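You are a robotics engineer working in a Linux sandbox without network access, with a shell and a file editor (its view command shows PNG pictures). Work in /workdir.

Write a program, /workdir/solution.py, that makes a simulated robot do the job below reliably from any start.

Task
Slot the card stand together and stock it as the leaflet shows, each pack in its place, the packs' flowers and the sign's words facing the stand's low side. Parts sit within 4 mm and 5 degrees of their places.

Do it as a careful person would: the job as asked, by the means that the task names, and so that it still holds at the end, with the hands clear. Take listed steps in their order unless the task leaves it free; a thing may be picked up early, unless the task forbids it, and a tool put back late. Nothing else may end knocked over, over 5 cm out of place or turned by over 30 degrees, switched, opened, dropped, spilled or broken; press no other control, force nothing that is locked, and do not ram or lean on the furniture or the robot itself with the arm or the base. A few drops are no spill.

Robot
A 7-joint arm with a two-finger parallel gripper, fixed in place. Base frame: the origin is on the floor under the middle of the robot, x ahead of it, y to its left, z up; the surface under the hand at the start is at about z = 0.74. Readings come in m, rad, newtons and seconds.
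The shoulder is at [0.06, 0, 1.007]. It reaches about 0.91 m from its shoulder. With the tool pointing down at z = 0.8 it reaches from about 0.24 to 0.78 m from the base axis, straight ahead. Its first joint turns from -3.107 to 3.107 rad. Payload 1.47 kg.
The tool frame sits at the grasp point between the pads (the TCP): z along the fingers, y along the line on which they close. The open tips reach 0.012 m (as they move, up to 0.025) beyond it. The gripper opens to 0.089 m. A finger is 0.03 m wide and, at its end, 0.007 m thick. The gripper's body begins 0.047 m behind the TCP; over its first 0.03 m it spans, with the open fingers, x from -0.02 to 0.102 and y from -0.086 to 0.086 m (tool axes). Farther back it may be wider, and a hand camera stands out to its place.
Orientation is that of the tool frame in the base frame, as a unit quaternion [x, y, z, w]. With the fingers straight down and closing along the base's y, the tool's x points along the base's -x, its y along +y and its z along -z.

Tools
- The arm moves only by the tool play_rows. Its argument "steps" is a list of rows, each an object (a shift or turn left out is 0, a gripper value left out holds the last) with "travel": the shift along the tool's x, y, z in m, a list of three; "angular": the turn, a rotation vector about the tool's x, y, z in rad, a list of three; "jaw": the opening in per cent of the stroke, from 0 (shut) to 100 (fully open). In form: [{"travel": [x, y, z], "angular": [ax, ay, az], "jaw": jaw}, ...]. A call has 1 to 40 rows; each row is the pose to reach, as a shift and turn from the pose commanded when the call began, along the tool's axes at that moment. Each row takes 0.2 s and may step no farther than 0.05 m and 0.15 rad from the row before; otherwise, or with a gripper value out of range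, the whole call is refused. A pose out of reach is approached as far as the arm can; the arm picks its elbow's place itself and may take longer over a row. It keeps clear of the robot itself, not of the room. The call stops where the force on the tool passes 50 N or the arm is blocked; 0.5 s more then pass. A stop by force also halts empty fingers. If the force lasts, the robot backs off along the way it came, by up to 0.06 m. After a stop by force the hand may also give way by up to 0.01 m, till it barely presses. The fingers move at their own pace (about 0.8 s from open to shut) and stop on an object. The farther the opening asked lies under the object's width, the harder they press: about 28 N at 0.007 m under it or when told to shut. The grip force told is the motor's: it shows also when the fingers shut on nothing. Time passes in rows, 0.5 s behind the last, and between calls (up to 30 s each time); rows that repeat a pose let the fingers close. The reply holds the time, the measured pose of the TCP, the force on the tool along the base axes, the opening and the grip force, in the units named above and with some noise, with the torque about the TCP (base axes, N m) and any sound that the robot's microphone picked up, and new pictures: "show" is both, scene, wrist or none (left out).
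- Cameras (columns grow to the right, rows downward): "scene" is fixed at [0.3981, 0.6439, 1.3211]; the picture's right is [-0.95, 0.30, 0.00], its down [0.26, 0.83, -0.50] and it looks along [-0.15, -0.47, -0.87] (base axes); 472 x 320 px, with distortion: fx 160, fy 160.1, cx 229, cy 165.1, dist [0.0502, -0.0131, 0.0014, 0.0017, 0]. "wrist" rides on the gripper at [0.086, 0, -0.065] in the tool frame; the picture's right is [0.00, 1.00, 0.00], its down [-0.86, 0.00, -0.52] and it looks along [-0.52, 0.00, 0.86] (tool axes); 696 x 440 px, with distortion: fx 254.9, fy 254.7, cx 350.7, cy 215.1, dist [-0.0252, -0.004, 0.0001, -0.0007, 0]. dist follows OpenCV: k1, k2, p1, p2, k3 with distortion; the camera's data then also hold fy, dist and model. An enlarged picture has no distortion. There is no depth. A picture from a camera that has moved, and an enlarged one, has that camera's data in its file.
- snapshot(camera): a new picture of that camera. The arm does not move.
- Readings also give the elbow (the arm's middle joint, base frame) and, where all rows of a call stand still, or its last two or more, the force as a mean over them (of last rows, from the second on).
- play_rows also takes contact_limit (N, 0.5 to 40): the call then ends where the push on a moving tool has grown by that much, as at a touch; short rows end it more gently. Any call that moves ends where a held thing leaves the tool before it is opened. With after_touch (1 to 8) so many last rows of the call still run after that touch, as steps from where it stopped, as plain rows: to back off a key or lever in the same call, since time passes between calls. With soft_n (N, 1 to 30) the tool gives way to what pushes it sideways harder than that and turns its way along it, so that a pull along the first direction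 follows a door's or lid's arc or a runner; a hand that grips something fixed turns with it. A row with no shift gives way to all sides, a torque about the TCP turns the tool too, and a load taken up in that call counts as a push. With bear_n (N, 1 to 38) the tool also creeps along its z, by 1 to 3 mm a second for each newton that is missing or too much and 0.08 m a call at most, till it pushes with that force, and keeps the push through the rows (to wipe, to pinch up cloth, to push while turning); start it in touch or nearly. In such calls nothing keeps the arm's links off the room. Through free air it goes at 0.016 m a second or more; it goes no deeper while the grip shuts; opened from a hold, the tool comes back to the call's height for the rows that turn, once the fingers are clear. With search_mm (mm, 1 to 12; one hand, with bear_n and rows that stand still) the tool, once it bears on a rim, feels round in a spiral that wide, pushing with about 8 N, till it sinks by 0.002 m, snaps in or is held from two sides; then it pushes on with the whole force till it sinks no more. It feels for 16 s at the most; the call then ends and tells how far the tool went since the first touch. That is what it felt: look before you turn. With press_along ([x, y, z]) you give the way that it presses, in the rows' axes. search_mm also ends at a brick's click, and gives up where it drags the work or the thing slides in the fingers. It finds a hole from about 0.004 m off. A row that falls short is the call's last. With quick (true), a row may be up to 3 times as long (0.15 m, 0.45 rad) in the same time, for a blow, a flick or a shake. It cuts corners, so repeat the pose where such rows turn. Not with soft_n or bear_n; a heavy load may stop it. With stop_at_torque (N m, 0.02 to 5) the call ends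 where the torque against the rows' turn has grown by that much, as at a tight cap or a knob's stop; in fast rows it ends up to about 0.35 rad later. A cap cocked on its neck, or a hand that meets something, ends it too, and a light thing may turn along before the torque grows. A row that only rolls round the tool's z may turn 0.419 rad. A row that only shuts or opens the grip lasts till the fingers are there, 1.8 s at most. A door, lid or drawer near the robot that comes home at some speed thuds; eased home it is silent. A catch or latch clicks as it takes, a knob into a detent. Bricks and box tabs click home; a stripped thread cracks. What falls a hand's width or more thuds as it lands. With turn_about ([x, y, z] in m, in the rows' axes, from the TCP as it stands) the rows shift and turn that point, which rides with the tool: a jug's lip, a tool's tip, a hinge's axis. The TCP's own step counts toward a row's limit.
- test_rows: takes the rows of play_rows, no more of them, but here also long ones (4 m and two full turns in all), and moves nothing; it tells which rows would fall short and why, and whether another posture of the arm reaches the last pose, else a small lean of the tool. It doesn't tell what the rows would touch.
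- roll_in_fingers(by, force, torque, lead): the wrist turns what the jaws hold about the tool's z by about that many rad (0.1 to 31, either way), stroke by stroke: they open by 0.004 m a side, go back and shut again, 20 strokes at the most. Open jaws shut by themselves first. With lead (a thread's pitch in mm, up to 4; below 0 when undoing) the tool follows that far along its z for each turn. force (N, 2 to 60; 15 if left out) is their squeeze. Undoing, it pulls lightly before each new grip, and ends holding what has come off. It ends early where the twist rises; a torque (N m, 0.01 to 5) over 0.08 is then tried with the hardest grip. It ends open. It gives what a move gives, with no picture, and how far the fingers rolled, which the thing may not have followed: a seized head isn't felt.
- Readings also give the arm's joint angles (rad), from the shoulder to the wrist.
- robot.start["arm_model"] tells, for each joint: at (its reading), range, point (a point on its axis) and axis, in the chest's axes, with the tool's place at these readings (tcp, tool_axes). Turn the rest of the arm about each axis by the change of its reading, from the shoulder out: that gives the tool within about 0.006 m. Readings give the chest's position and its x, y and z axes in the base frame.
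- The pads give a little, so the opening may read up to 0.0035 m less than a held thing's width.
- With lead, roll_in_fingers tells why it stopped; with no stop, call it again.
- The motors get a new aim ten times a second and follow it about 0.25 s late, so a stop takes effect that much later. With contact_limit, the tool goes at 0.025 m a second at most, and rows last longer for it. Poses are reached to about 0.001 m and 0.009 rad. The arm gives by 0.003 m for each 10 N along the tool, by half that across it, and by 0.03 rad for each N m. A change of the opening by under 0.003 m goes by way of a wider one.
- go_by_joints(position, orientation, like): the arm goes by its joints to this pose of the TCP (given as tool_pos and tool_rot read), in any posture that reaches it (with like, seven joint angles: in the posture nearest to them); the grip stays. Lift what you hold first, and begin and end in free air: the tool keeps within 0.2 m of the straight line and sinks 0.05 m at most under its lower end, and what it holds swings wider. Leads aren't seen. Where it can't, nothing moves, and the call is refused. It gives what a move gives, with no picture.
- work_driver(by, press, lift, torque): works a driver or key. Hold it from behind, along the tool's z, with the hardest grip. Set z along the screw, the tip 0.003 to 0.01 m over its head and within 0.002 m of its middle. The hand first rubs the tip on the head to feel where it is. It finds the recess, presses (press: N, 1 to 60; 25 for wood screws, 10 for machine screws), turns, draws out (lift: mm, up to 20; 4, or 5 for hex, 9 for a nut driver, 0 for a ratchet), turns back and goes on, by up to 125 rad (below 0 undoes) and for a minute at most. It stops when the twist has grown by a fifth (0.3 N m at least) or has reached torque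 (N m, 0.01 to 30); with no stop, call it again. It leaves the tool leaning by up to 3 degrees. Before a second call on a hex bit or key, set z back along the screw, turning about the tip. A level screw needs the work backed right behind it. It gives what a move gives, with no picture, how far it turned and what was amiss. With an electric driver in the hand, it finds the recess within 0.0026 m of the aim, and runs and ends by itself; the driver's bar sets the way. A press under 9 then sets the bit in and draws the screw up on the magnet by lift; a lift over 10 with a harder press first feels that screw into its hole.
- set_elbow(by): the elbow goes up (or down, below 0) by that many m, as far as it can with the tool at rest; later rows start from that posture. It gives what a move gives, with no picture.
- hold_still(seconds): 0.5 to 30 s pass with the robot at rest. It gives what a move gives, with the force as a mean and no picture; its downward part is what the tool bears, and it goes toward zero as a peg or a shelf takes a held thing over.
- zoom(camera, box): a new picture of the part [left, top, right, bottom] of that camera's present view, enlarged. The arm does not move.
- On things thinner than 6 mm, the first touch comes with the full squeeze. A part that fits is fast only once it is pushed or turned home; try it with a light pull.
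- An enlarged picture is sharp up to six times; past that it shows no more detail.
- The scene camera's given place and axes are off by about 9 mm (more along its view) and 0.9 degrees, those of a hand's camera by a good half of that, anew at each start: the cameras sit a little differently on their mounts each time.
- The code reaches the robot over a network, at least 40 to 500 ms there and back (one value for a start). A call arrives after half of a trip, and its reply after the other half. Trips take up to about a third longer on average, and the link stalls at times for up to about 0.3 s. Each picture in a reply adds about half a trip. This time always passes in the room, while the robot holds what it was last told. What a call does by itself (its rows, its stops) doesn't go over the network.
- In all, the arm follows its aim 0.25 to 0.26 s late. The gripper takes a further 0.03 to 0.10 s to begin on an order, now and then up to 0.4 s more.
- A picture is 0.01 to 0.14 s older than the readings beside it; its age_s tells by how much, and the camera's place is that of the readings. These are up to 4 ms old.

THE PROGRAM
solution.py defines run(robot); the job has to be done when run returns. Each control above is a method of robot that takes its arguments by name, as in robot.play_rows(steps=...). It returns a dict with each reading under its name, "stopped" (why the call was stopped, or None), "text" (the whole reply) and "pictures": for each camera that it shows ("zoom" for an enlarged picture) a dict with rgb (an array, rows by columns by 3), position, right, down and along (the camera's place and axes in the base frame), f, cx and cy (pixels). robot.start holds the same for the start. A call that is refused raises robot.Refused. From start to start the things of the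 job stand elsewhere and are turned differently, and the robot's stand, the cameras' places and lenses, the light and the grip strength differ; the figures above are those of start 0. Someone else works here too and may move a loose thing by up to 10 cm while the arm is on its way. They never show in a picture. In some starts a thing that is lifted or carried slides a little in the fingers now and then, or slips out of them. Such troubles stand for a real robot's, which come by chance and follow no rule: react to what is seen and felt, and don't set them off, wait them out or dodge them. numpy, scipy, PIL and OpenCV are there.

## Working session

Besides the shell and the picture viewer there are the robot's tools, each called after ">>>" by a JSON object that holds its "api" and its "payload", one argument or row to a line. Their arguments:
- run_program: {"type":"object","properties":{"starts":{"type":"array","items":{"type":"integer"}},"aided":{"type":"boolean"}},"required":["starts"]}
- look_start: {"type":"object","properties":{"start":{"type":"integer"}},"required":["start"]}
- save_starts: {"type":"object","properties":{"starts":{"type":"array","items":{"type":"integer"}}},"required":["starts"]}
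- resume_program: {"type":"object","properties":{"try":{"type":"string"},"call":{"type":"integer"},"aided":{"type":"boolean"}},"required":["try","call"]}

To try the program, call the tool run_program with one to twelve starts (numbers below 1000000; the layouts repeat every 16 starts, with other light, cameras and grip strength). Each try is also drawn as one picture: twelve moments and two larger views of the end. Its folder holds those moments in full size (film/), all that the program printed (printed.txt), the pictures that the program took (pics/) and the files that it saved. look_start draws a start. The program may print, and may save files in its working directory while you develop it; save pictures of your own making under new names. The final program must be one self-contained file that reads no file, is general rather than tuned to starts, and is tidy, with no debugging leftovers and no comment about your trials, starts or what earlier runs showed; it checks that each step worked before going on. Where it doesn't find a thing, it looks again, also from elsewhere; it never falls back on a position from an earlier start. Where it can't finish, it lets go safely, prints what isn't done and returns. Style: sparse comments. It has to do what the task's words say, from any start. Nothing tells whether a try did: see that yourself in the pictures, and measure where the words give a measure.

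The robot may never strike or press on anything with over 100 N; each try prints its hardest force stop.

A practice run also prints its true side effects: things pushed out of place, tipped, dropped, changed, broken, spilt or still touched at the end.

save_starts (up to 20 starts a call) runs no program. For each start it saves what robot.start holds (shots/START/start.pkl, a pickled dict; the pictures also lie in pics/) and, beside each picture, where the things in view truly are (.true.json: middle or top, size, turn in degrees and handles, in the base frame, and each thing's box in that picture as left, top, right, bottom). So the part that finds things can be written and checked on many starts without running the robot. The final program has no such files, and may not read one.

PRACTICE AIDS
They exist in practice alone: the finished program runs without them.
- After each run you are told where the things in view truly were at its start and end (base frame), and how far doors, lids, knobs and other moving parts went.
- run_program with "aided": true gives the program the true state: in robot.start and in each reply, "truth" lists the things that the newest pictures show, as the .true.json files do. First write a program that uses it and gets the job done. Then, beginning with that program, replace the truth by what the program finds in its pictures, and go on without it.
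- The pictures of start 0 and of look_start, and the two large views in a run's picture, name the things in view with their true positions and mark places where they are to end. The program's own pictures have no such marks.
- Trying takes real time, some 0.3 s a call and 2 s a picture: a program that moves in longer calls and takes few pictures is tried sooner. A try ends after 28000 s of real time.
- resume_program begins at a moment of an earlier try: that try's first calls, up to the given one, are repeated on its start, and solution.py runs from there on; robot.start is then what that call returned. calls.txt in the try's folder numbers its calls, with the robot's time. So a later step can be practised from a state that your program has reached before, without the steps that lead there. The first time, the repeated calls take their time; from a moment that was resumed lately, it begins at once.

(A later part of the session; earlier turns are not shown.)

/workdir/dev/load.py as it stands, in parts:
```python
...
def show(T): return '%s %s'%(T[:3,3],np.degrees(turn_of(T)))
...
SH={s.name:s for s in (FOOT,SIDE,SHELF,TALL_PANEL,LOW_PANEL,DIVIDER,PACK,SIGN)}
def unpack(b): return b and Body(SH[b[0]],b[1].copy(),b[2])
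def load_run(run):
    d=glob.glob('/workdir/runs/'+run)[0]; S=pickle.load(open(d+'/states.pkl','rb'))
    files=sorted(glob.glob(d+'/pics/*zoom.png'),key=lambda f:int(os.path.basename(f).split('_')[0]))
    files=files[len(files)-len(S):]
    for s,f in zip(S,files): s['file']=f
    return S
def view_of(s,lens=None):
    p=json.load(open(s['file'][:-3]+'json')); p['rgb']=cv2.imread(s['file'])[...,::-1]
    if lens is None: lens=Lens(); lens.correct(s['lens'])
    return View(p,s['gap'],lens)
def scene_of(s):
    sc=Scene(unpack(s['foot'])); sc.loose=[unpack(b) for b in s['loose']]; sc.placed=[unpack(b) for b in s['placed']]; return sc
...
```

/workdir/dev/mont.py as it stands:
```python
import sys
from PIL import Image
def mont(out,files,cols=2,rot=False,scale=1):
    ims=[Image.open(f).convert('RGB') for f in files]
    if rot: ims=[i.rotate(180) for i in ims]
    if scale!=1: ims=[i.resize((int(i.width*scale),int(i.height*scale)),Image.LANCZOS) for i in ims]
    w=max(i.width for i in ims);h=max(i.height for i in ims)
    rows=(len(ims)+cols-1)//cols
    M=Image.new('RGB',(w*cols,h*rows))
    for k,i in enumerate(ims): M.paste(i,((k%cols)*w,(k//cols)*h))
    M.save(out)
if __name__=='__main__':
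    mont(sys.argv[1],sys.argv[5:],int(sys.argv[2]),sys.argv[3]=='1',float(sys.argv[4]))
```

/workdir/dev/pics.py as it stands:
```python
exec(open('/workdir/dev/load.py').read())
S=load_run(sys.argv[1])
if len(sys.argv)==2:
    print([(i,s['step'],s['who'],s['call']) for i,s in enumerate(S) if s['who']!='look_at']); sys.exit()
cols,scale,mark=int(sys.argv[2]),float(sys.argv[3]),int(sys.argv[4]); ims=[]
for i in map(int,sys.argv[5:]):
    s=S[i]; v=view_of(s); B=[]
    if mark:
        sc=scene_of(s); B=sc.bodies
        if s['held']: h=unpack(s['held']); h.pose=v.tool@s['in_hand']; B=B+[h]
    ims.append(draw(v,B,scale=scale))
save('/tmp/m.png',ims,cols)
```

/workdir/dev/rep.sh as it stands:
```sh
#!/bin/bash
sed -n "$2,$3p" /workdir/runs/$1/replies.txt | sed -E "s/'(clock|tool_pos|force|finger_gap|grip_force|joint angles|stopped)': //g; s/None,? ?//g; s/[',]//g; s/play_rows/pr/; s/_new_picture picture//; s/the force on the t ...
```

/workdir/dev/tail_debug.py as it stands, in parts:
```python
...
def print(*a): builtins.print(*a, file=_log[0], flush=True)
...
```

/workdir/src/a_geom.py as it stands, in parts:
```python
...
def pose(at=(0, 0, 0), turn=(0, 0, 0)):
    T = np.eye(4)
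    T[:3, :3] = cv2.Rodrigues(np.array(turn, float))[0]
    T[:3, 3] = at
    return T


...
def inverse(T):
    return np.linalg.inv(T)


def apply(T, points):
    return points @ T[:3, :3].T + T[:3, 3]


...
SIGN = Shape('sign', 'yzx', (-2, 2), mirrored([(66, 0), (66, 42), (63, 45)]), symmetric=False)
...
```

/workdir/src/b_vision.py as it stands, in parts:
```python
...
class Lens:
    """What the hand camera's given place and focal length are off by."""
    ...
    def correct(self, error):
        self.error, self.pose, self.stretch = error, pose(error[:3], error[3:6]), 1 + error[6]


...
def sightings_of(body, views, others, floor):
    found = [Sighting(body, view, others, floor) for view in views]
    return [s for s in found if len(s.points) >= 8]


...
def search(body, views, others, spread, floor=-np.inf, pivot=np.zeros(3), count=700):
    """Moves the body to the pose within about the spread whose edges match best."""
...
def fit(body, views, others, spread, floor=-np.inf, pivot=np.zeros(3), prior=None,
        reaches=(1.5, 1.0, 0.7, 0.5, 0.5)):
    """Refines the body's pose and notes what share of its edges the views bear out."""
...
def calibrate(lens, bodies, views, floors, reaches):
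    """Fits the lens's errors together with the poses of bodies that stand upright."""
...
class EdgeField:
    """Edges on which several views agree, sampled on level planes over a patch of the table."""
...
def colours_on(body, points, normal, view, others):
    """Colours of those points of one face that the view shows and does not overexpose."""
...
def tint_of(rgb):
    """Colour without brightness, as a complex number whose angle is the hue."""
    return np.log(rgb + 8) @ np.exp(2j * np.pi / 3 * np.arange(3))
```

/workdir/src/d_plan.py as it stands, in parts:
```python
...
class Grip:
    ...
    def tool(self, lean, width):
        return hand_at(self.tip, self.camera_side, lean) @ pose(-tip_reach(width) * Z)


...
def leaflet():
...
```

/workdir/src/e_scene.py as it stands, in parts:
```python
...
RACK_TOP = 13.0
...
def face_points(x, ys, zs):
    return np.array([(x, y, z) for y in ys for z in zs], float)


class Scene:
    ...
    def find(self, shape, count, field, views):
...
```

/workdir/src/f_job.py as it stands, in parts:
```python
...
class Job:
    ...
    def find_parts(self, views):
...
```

View /tmp/m.png

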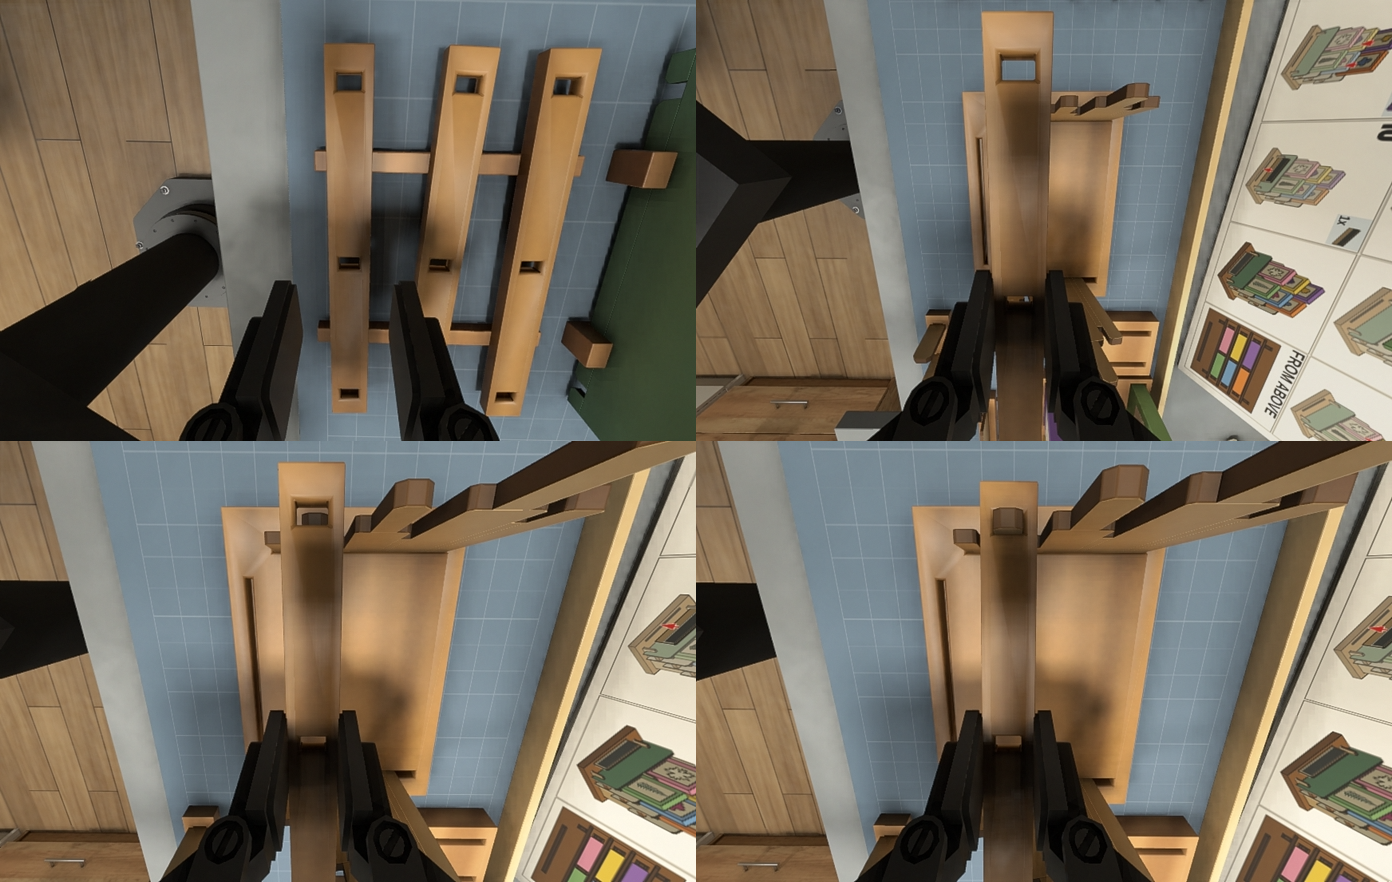

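View /tmp/m2.png

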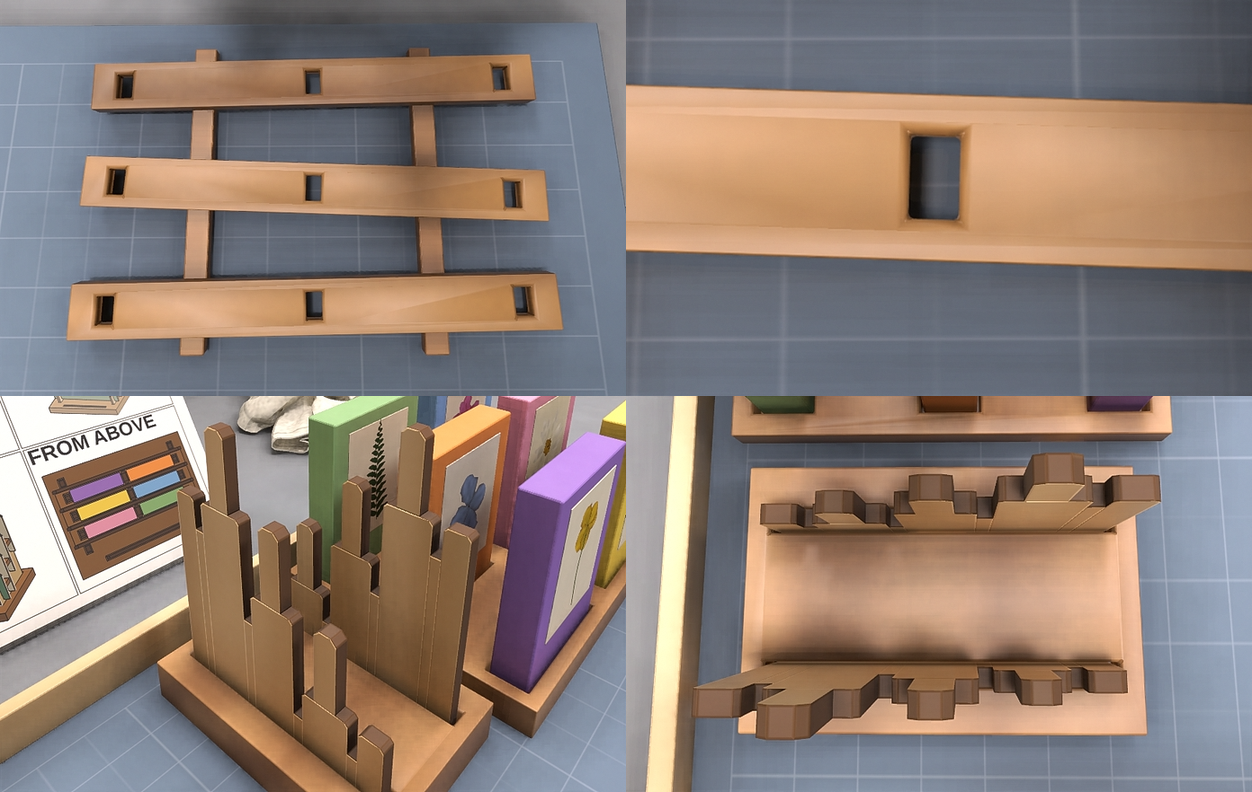

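```bash
cd /workdir && cat > /tmp/t8.py <<'EOF'
exec(open('/workdir/dev/load.py').read())
S=load_run('010_start6')
F=S[28]['foot'][1]
for i in (20,22,23,24,25,27,28,29):
    s=S[i]; v=view_of(s); sc=scene_of(s); B=sc.bodies
    if s['held']: h=unpack(s['held']); h.pose=v.tool@S[i+1]['in_hand']; B=B+[h]; print('   held',show(inverse(F)@h.pose), apply(inverse(F)@h.pose,np.array([[0,83.5,0],[0,-83.5,0.]])).ravel())
    fit(sc.foot,[v],B,(2,2,.05,.001,.001,.02),sc.level+3); print(i,s['who'],'foot',show(inverse(F)@sc.foot.pose))
    for b in sc.placed:
        T=sc.foot.pose@pose((0,83.5*np.sign((inverse(F)@b.pose)[1,3]),2.5)); b.pose=T
        sp=(.4,.3,.3,.03,.003,.005)
        search(b,[v],B,sp); fit(b,[v],B,sp,prior=T)
        print('   side',round(b.support,2),show(inverse(F)@b.pose),'tab',apply(inverse(F)@b.pose,np.array([-26,0,75.])))
    print('   ',[(t['name'][:7],t['centre'],t['yaw'],t['tilt']) for t in s['truth'] or [] if t['name'] in('stepped side','stand foot')])
EOF
python3 /tmp/t8.py; dev/rep.sh 010_start6 90 97;python3 dev/pics.py 010_start6 2 1 1 22 23 25 28
```

```text
20 check foot [-0.06 -1.42  0.  ] [-0.03 -0.03 -0.21]
   side 0.93 [ 0.46 82.35  2.38] [-0.03  0.09 -0.22] tab [-25.42  82.49  77.42]
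    [('stepped', [0.356, 0.503, 0.82], 45.0, 0), ('stepped', [0.603, 0.351, 0.819], -135.0, 0)]
   held [ 10.01 -85.91  42.34] [-0.51 -5.38 -0.65] [  10.99   -2.42   41.65    9.03 -169.4    43.04]
22 align foot [-0.03 -1.2  -0.02] [-0.02 -0.03 -0.25]
   side 0.98 [ 0.67 82.61  2.57] [-0.05  0.02 -0.18] tab [-25.3   82.76  77.58]
    [('stepped', [0.356, 0.503, 0.82], 45.0, 0), ('stepped', [0.473, 0.383, 0.862], 45.0, 0)]
   held [ -0.65 -85.57  23.15] [-0.26  0.14  0.09] [  -0.79   -2.07   22.77   -0.52 -169.06   23.53]
23 align foot [-0.48 -1.19 -0.01] [-0.01 -0.01 -0.21]
   side 0.97 [ 0.14 82.6   2.66] [-0.02  0.02 -0.11] tab [-25.83  82.67  77.67]
    [('stepped', [0.356, 0.503, 0.82], 45.0, 0), ('stepped', [0.471, 0.381, 0.844], 45.0, 5)]
   held [ -0.58 -85.5    4.51] [-0.45 -0.18 -0.35] [  -0.08   -2.      3.85   -1.08 -168.99    5.17]
24 align foot [-0.37 -0.8   0.06] [ 0.   -0.01 -0.23]
   side 0.97 [ 0.29 83.01  2.76] [ 0.01  0.   -0.15] tab [-25.71  83.07  77.76]
    [('stepped', [0.356, 0.503, 0.82], 45.0, 0), ('stepped', [0.469, 0.379, 0.828], 45.0, 9)]
25 check foot [-0.04  0.34  0.1 ] [ 0.   -0.    0.06]
   side 0.98 [ 0.07 84.15  2.77] [0.07 0.07 0.14] tab [-25.84  84.    77.8 ]
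   side 0.82 [  0.42 -83.63   2.37] [-0.07  0.15 -0.43] tab [-25.38 -83.34  77.44]
    [('stepped', [0.355, 0.503, 0.82], 45.0, 0), ('stepped', [0.469, 0.38, 0.828], 45.0, 9)]
   held [-26.66   0.64 164.44] [-0.33  0.22 -0.16] [-26.43  84.13 163.96 -26.89 -82.86 164.92]
27 align foot [-0.01 -0.01  0.1 ] [-0.    0.   -0.01]
   side 0.93 [-0.02 84.05  2.63] [-0.05  0.03  0.07] tab [-25.99  84.08  77.64]
   side 0.66 [ -1.15 -83.51   2.34] [ 0.3  -0.28 -0.06] tab [-27.51 -83.87  77.22]
    [('stepped', [0.355, 0.503, 0.82], 45.0, 0), ('stepped', [0.469, 0.38, 0.828], 45.0, 9)]
   held [-26.75   0.77  83.78] [-0.33  0.    0.09] [-26.88  84.27  83.3  -26.62 -82.72  84.26]
28 align foot [-0.13  0.12  0.01] [ 0.01 -0.    0.01]
   side 0.95 [-0.12 84.16  2.91] [0.05 0.03 0.05] tab [-26.09  84.07  77.92]
   side 0.17 [  0.17 -83.26   2.48] [-5.38  0.08  0.08] tab [-25.73 -76.27  77.18]
    [('stepped', [0.355, 0.503, 0.82], 45.0, 0), ('stepped', [0.469, 0.38, 0.828], 45.0, 9)]
   held [-26.33   0.4   78.42] [-10.42  -0.01   0.06] [-26.41  82.53  63.32 -26.25 -81.72  93.52]
29 align foot [0.07 0.04 0.11] [ 0.   -0.    0.08]
   side 0.8 [ 0.42 83.99  3.59] [-0.13  0.29 -0.51] tab [-25.21  84.39  78.72]
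   side 0.26 [  0.23 -83.48   2.63] [0.53 0.02 0.08] tab [-25.75 -84.22  77.63]
    [('stepped', [0.355, 0.503, 0.825], 45.0, 1), ('stepped', [0.469, 0.38, 0.828], 45.0, 9)]
90 pr [insert travel move] 14 {168.9 [0.4005 0.4207 0.9396] [1.1 -0.3 -0.8] 0.0209 27.5 [0.649 0.262 0.159 1.812 0.243 1.084 -1.67] } []
91 zoom [align ] 0 {} []
92 pr [work insert move] 1 {169.9 [0.4004 0.4209 0.9397] [0.5 0.5 0.5] 0.0209 27.8 [0.651 0.262 0.159 1.812 0.243 1.084 -1.67] } []
93 pr [work insert move] 23 {175.0 [0.4005 0.4203 0.8588] [0.7 0.8 2.7] 0.0209 27.3 [0.646 0.363 0.173 1.916 0.253 0.88 -1.719] } []
94 zoom [align ] 0 {} []
95 pr [work insert move] 29 {178.1 [0.3994 0.4212 0.8472] [0.2 0.9 -0.5] 0.0209 28.3 [0.641 0.384 0.18 1.923 0.262 0.855 -1.728] "stopped in row 12: "} []
96 pr [work insert move] 5 {179.7 [0.4003 0.4209 0.8523] [0.0 0.4 -1.0] 0.0209 28.4 [0.639 0.375 0.18 1.92 0.26 0.866 -1.726] } []
97 zoom [align ] 0 {} []
```

View /tmp/m.png

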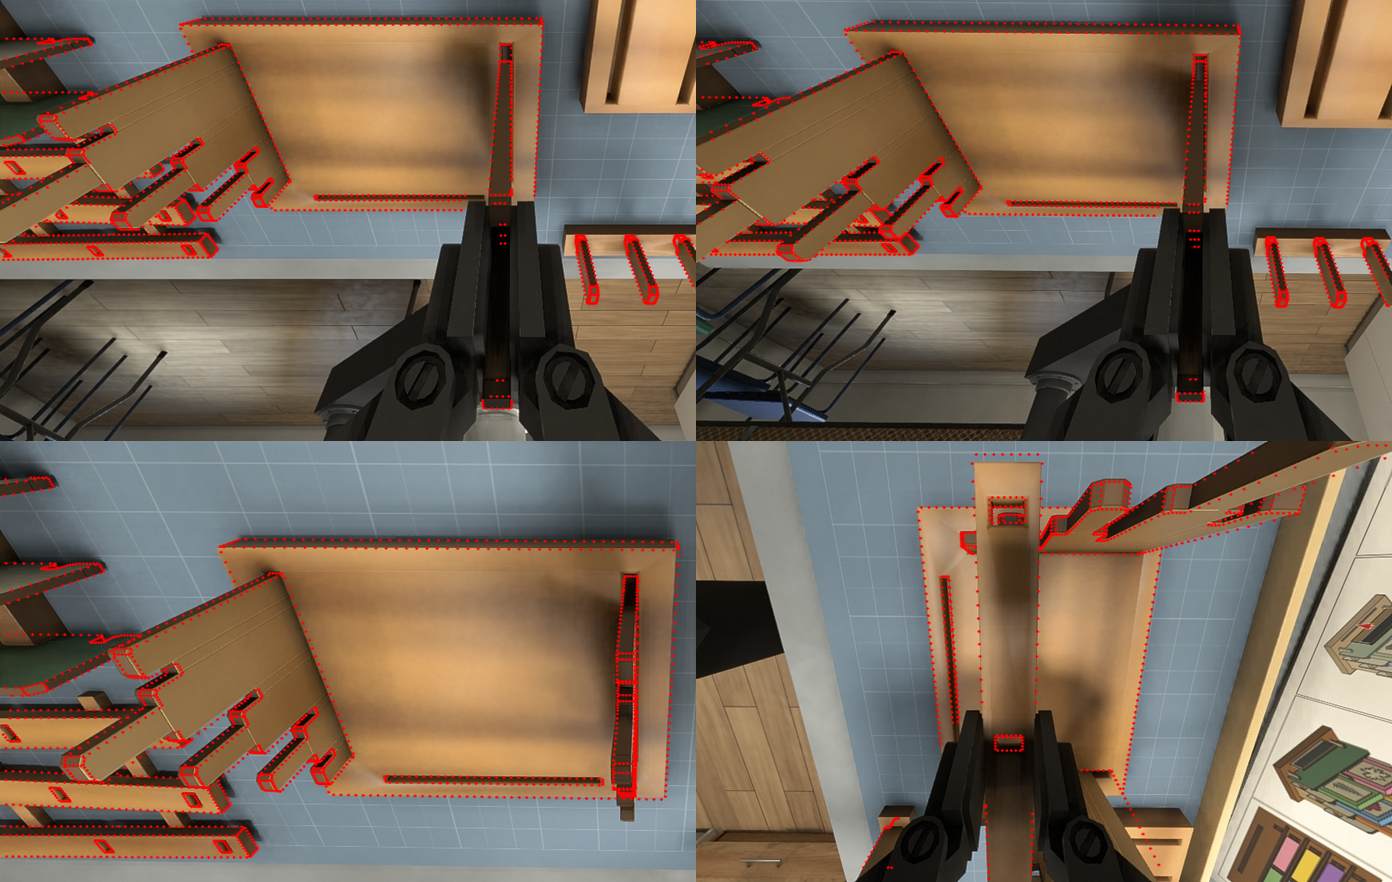

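```bash
cd /workdir && cat > /tmp/t9.py <<'EOF'
exec(open('/workdir/dev/load.py').read())
for s in range(16):
    th=json.load(open(f'/workdir/shots/{s}/pics/000_scene.true.json'))['things']; c=json.load(open(f'/workdir/shots/{s}/pics/000_scene.json'))
    t=[t for t in th if t['name']=='low panel'][0]
    F=pose(np.array(t['centre'])*1000,Z*np.radians(t['yaw']+90))@pose((-13,-280,-31))
    print(s,F[:3,3],apply(inverse(F),np.array(c['position'])*1000),np.array(c['along'])@F[:3,:3],c['f'],'shoulder',apply(inverse(F),np.array([60,0,1007.])))
EOF
python3 /tmp/t9.py; python3 dev/mont.py /tmp/m.png 3 0 0.9 shots/{0,3,5,10,11,12}/pics/000_scene.png runs/010_start6/film/0[578]*
```

```text
0 [414.8  372.82 751.  ] [179.88 203.49 570.1 ] [-0.44 -0.23 -0.87] 160.0 shoulder [-514.5   -12.74  256.  ]
1 [414.8  372.82 751.  ] [ 77.42  97.35 728.9 ] [-0.16 -0.24 -0.96] 168.6 shoulder [-514.5   -12.74  256.  ]
2 [414.8  372.82 751.  ] [182.71 204.91 728.7 ] [-0.22 -0.12 -0.97] 224.7 shoulder [-514.5   -12.74  256.  ]
3 [379.8  407.82 751.  ] [182.21 155.34 568.9 ] [-0.26 -0.13 -0.96] 202.9 shoulder [-514.5   -62.24  256.  ]
4 [450.8  266.82 751.  ] [230.29 306.09 729.3 ] [-0.37 -0.06 -0.93] 227.1 shoulder [-465.     87.67  256.  ]
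5 [414.8  301.82 751.  ] [127.48 147.84 568.8 ] [-0.18 -0.21 -0.96] 160.0 shoulder [-464.3    37.46  256.  ]
6 [414.8  443.82 751.  ] [129.74 154.77 569.8 ] [-0.44 -0.12 -0.89] 173.6 shoulder [-564.71  -62.95  256.  ]
7 [414.8  301.82 751.  ] [124.72 148.34 729.6 ] [-0.39 -0.18 -0.9 ] 189.3 shoulder [-464.3    37.46  256.  ]
8 [414.8  372.82 751.  ] [ 75.58  99.62 569.  ] [-0.3  -0.06 -0.95] 174.9 shoulder [-514.5   -12.74  256.  ]
9 [450.8  266.82 751.  ] [230.44 302.84 569.9 ] [-0.36 -0.31 -0.88] 230.0 shoulder [-465.     87.67  256.  ]
10 [457. -80. 751.] [-228.8 -416.6  732. ] [ 0.65  0.27 -0.71] 189.9 shoulder [-397.   80.  256.]
11 [457. -30. 751.] [ -54.3 -463.8  730.3] [ 0.21  0.49 -0.85] 235.7 shoulder [-397.   30.  256.]
12 [485.8  230.82 751.  ] [-799.47 -430.36  577.2 ] [ 0.88  0.36 -0.31] 185.7 shoulder [-464.3   137.87  256.  ]
13 [414.8  372.82 751.  ] [181.36 202.29 569.9 ] [-0.33 -0.33 -0.89] 160.0 shoulder [-514.5   -12.74  256.  ]
14 [450.8  266.82 751.  ] [228.31 303.55 730.8 ] [-0.53 -0.26 -0.81] 237.4 shoulder [-465.     87.67  256.  ]
15 [379.8  407.82 751.  ] [ 73.17  49.84 570.1 ] [-0.49 -0.09 -0.87] 160.0 shoulder [-514.5   -62.24  256.  ]
```

View /tmp/m.png

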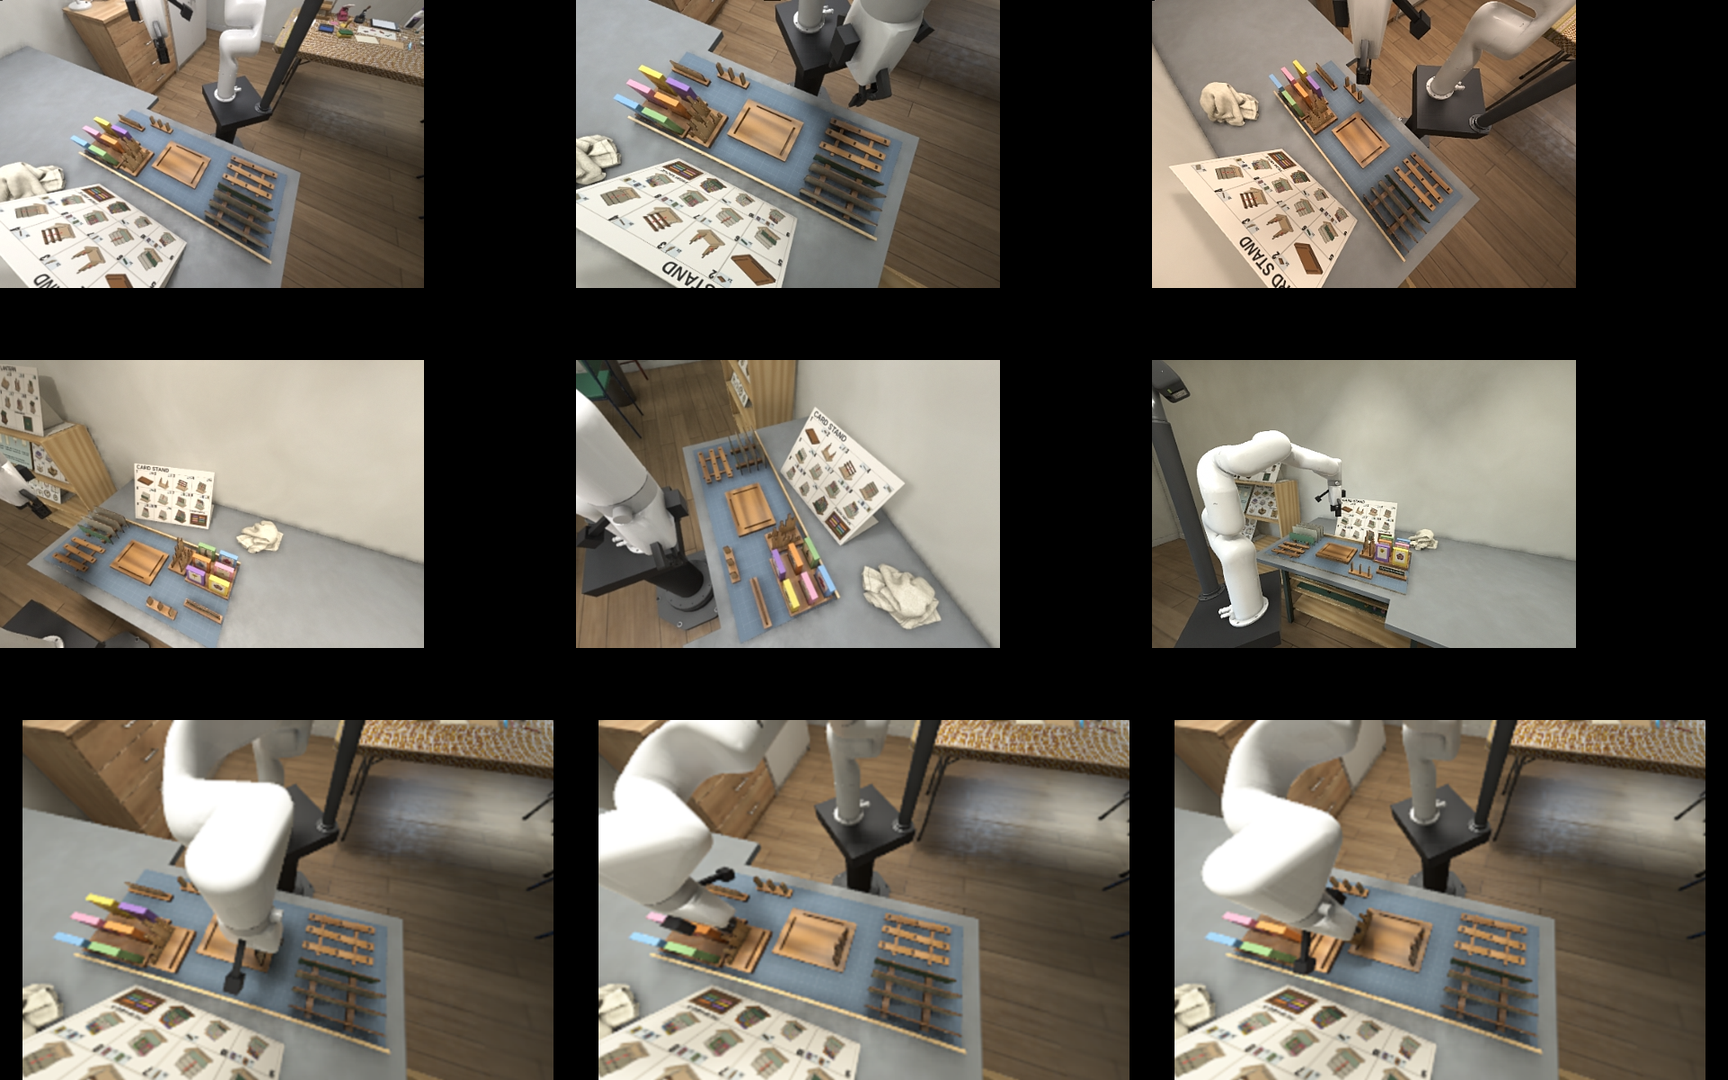

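```bash
cd /workdir && cat > /tmp/t10.py <<'EOF'
exec(open('/workdir/dev/load.py').read())
S=load_run('010_start6'); lens=Lens(); lens.correct(S[16]['lens']); V=[view_of(s,lens) for s in S[1:16]]
sc=scene_of(S[16]); M,H=S[16]['mat']
field=EdgeField(V,M,H+60); sc.find(SIGN,1,field,V); b=sc.loose[-1]; print(b.shape.name,b.support,show(inverse(sc.foot.pose)@b.pose))
for v in V:
    print(len(colours_on(b,face_points(0, range(-50, 51, 10), [45]),Z,v,sc.bodies)),[(len(c),np.median(c,0),abs(tint_of(np.median(c,0))).round(2)) for s in (1,-1) for c in [colours_on(b,face_points(2*s,range(-58,59,4),(20,37)),s*X,v,sc.bodies)] if len(c)],apply(inverse(sc.foot.pose),v.eye))
EOF
python3 /tmp/t10.py
```

```text
sign 0.8824198549828914 [ -78.34 -339.71    2.09] [ 0.49  0.01 -0.16]
11 [(60, array([128. ,  97.5,  68. ], dtype=float32), np.float64(0.51))] [  1.16  -0.83 469.49]
0 [] [-12.59  66.72 237.69]
0 [] [ -27.28 -105.97  254.14]
0 [] [-33.94 102.46 288.29]
0 [] [-26.93  -8.54 217.14]
11 [(26, array([85.5, 72.5, 55. ], dtype=float32), np.float64(0.35))] [-117.4  -356.73  339.57]
11 [] [-116.77 -181.22  339.97]
0 [] [-116.88   -2.89  339.07]
0 [] [-117.65  171.91  338.74]
0 [] [-118.75  348.26  339.94]
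0 [] [ 20.65 348.79 352.92]
0 [] [ 66.22 173.19 345.21]
8 [(50, array([96.5, 75. , 48.5], dtype=float32), np.float64(0.54))] [ 66.2   -2.76 345.31]
11 [(60, array([104. ,  81.5,  53. ], dtype=float32), np.float64(0.53))] [  66.74 -180.11  346.71]
11 [(60, array([106.5,  82. ,  51.5], dtype=float32), np.float64(0.57))] [  65.65 -356.39  347.01]
```

```bash
cd /workdir && cat > dev/replay_survey.py <<'EOF'
exec(open('/workdir/dev/load.py').read())
for run in sys.argv[1:]:
    S=load_run(run); n=[i for i,s in enumerate(S) if s['loose']][0]
    lens=Lens(); lens.correct(S[n-1]['lens']); V=[view_of(s,lens) for s in S[:n] if s['who']!='find_foot']
    j=Job.__new__(Job); j.scene=sc=scene_of(S[n-1]); j.mat,j.mat_halves=S[n]['mat']; j.to_do=leaflet()
    calibrate(lens,[sc.foot],V,[sc.level+3],(3,2,2,1.5,1,1,.7))
    old=Scene.refit; seen={}
    def spy(self,b,v):
        r=old(self,b,v); seen.setdefault(b.shape.name,{})[b]=(round(float(r),2),*np.rint((inverse(sc.foot.pose)@b.pose)[:3,3]).astype(int).tolist(),sum(len(s.points) for s in sightings_of(b,v,sc.bodies,sc.level+RACK_TOP))); return r
    Scene.refit=spy; t=time.time(); j.find_parts(V); Scene.refit=old
    for k,d in seen.items(): print(k,len(SH[k].points),sorted([(*x,'*') if b in sc.loose else x for b,x in d.items()])[::-1][:sum(b.shape.name==k for b in sc.loose)+3])
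    print(time.time()-t)
EOF
python3 dev/replay_survey.py 010_start6 008_start0
```

```text
faces pack 0.0 1.0
faces pack 0.0 1.0
faces pack None 0.9696969696969697
faces pack None 1.0
faces pack None 0.972972972972973
faces pack None 1.0
faces sign None None
hues [ -66.87   51.11   35.21   -8.12   79.82 -155.46]
pack 196 [(0.95, 120, -367, 1, 355, '*'), (0.95, 64, -367, 1, 395, '*'), (0.93, 120, -272, 1, 493, '*'), (0.91, 64, -272, 1, 546, '*'), (0.91, 10, -366, 1, 460, '*'), (0.88, 10, -273, 1, 642, '*'), (0.66, 120, -346, 1, 386), (0.65, 10, -345, 1, 522), (0.63, 66, -346, 1, 450)]
tall panel 420 [(0.97, 50, 280, 2, 894, '*'), (0.96, 87, 280, 2, 871, '*'), (0.95, 124, 280, 2, 607, '*'), (0.6, 12, 280, -5, 879), (0.59, 88, 308, 2, 881), (0.57, 87, 317, 2, 865)]
side 736 [(0.91, 68, -152, 2, 3480, '*'), (0.91, 68, -198, 2, 3255, '*'), (0.49, 77, -266, 4, 1519), (0.46, 77, -280, -5, 1214), (0.44, 79, -276, -2, 1329)]
shelf 356 [(0.99, -40, 280, 6, 1285, '*'), (0.98, -86, 280, 6, 1310, '*'), (0.98, -132, 280, 6, 1270, '*'), (0.84, -40, 272, 6, 1323), (0.83, -40, 298, 6, 1185), (0.82, -40, 287, 6, 1239)]
low panel 396 [(0.94, 13, 280, 1, 846, '*'), (0.63, 13, 264, 1, 877), (0.58, 14, 326, 1, 814), (0.54, 136, -141, -1, 1139)]
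sign 206 [(0.9, -78, -339, 2, 665), (0.88, 50, 271, 0, 87), (0.71, 50, 296, 1, 85)]
divider 184 [(0.94, -131, -150, 2, 745, '*'), (0.94, -131, -195, 2, 632, '*'), (0.92, -131, -240, 2, 570, '*'), (0.58, 79, -271, 1, 145), (0.58, 79, -281, 3, 147), (0.54, 78, -295, 4, 134)]
15.178653717041016
faces pack 0.0 1.0
faces pack 0.0 1.0
faces pack None 1.0
faces pack None 1.0
faces pack None 1.0
faces pack None 1.0
faces sign 0.22815533980582525 None
hues [ -69.49   47.15   31.47  -11.17   78.62 -146.44]
pack 196 [(0.96, 10, -366, 1, 419, '*'), (0.95, 64, -272, 1, 507, '*'), (0.95, 64, -367, 1, 344, '*'), (0.93, 120, -366, 1, 256, '*'), (0.93, 10, -273, 1, 585, '*'), (0.91, 120, -272, 1, 392, '*'), (0.7, 10, -345, 1, 486), (0.69, 63, -358, 1, 335), (0.66, 67, -293, 1, 463)]
tall panel 420 [(0.99, 87, 280, 1, 826, '*'), (0.99, 50, 280, 1, 826, '*'), (0.97, 124, 280, 1, 523, '*'), (0.74, 90, 294, 1, 757), (0.67, 125, 293, 0, 500), (0.64, 89, 322, 1, 706)]
side 736 [(0.95, 68, -152, 2, 3131, '*'), (0.94, 68, -198, 2, 3069, '*'), (0.56, 151, 448, 2, 289), (0.49, 88, -252, 3, 1465), (0.42, -115, -190, -2, 3100)]
shelf 356 [(0.99, -40, 280, 5, 1134, '*'), (0.99, -86, 280, 6, 1093, '*'), (0.97, -132, 280, 6, 1066, '*'), (0.86, -40, 272, 6, 1153), (0.83, -40, 298, 6, 1093), (0.83, -133, 298, 6, 1031)]
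low panel 396 [(0.97, 13, 280, 1, 831, '*'), (0.76, 134, 316, -3, 181), (0.68, 134, 284, -1, 278), (0.64, 14, 247, 1, 873)]
sign 206 [(0.9, -78, -339, 2, 606, '*'), (0.78, 53, 297, -2, 232), (0.74, 13, 314, -6, 161), (0.66, 23, -336, 0, 311)]
divider 184 [(0.96, -131, -150, 2, 621, '*'), (0.95, -131, -195, 3, 544, '*'), (0.94, -131, -240, 3, 524, '*'), (0.61, 80, -253, 3, 154), (0.61, 79, -280, 6, 139), (0.53, -115, -205, -3, 514)]
12.976223230361938
```

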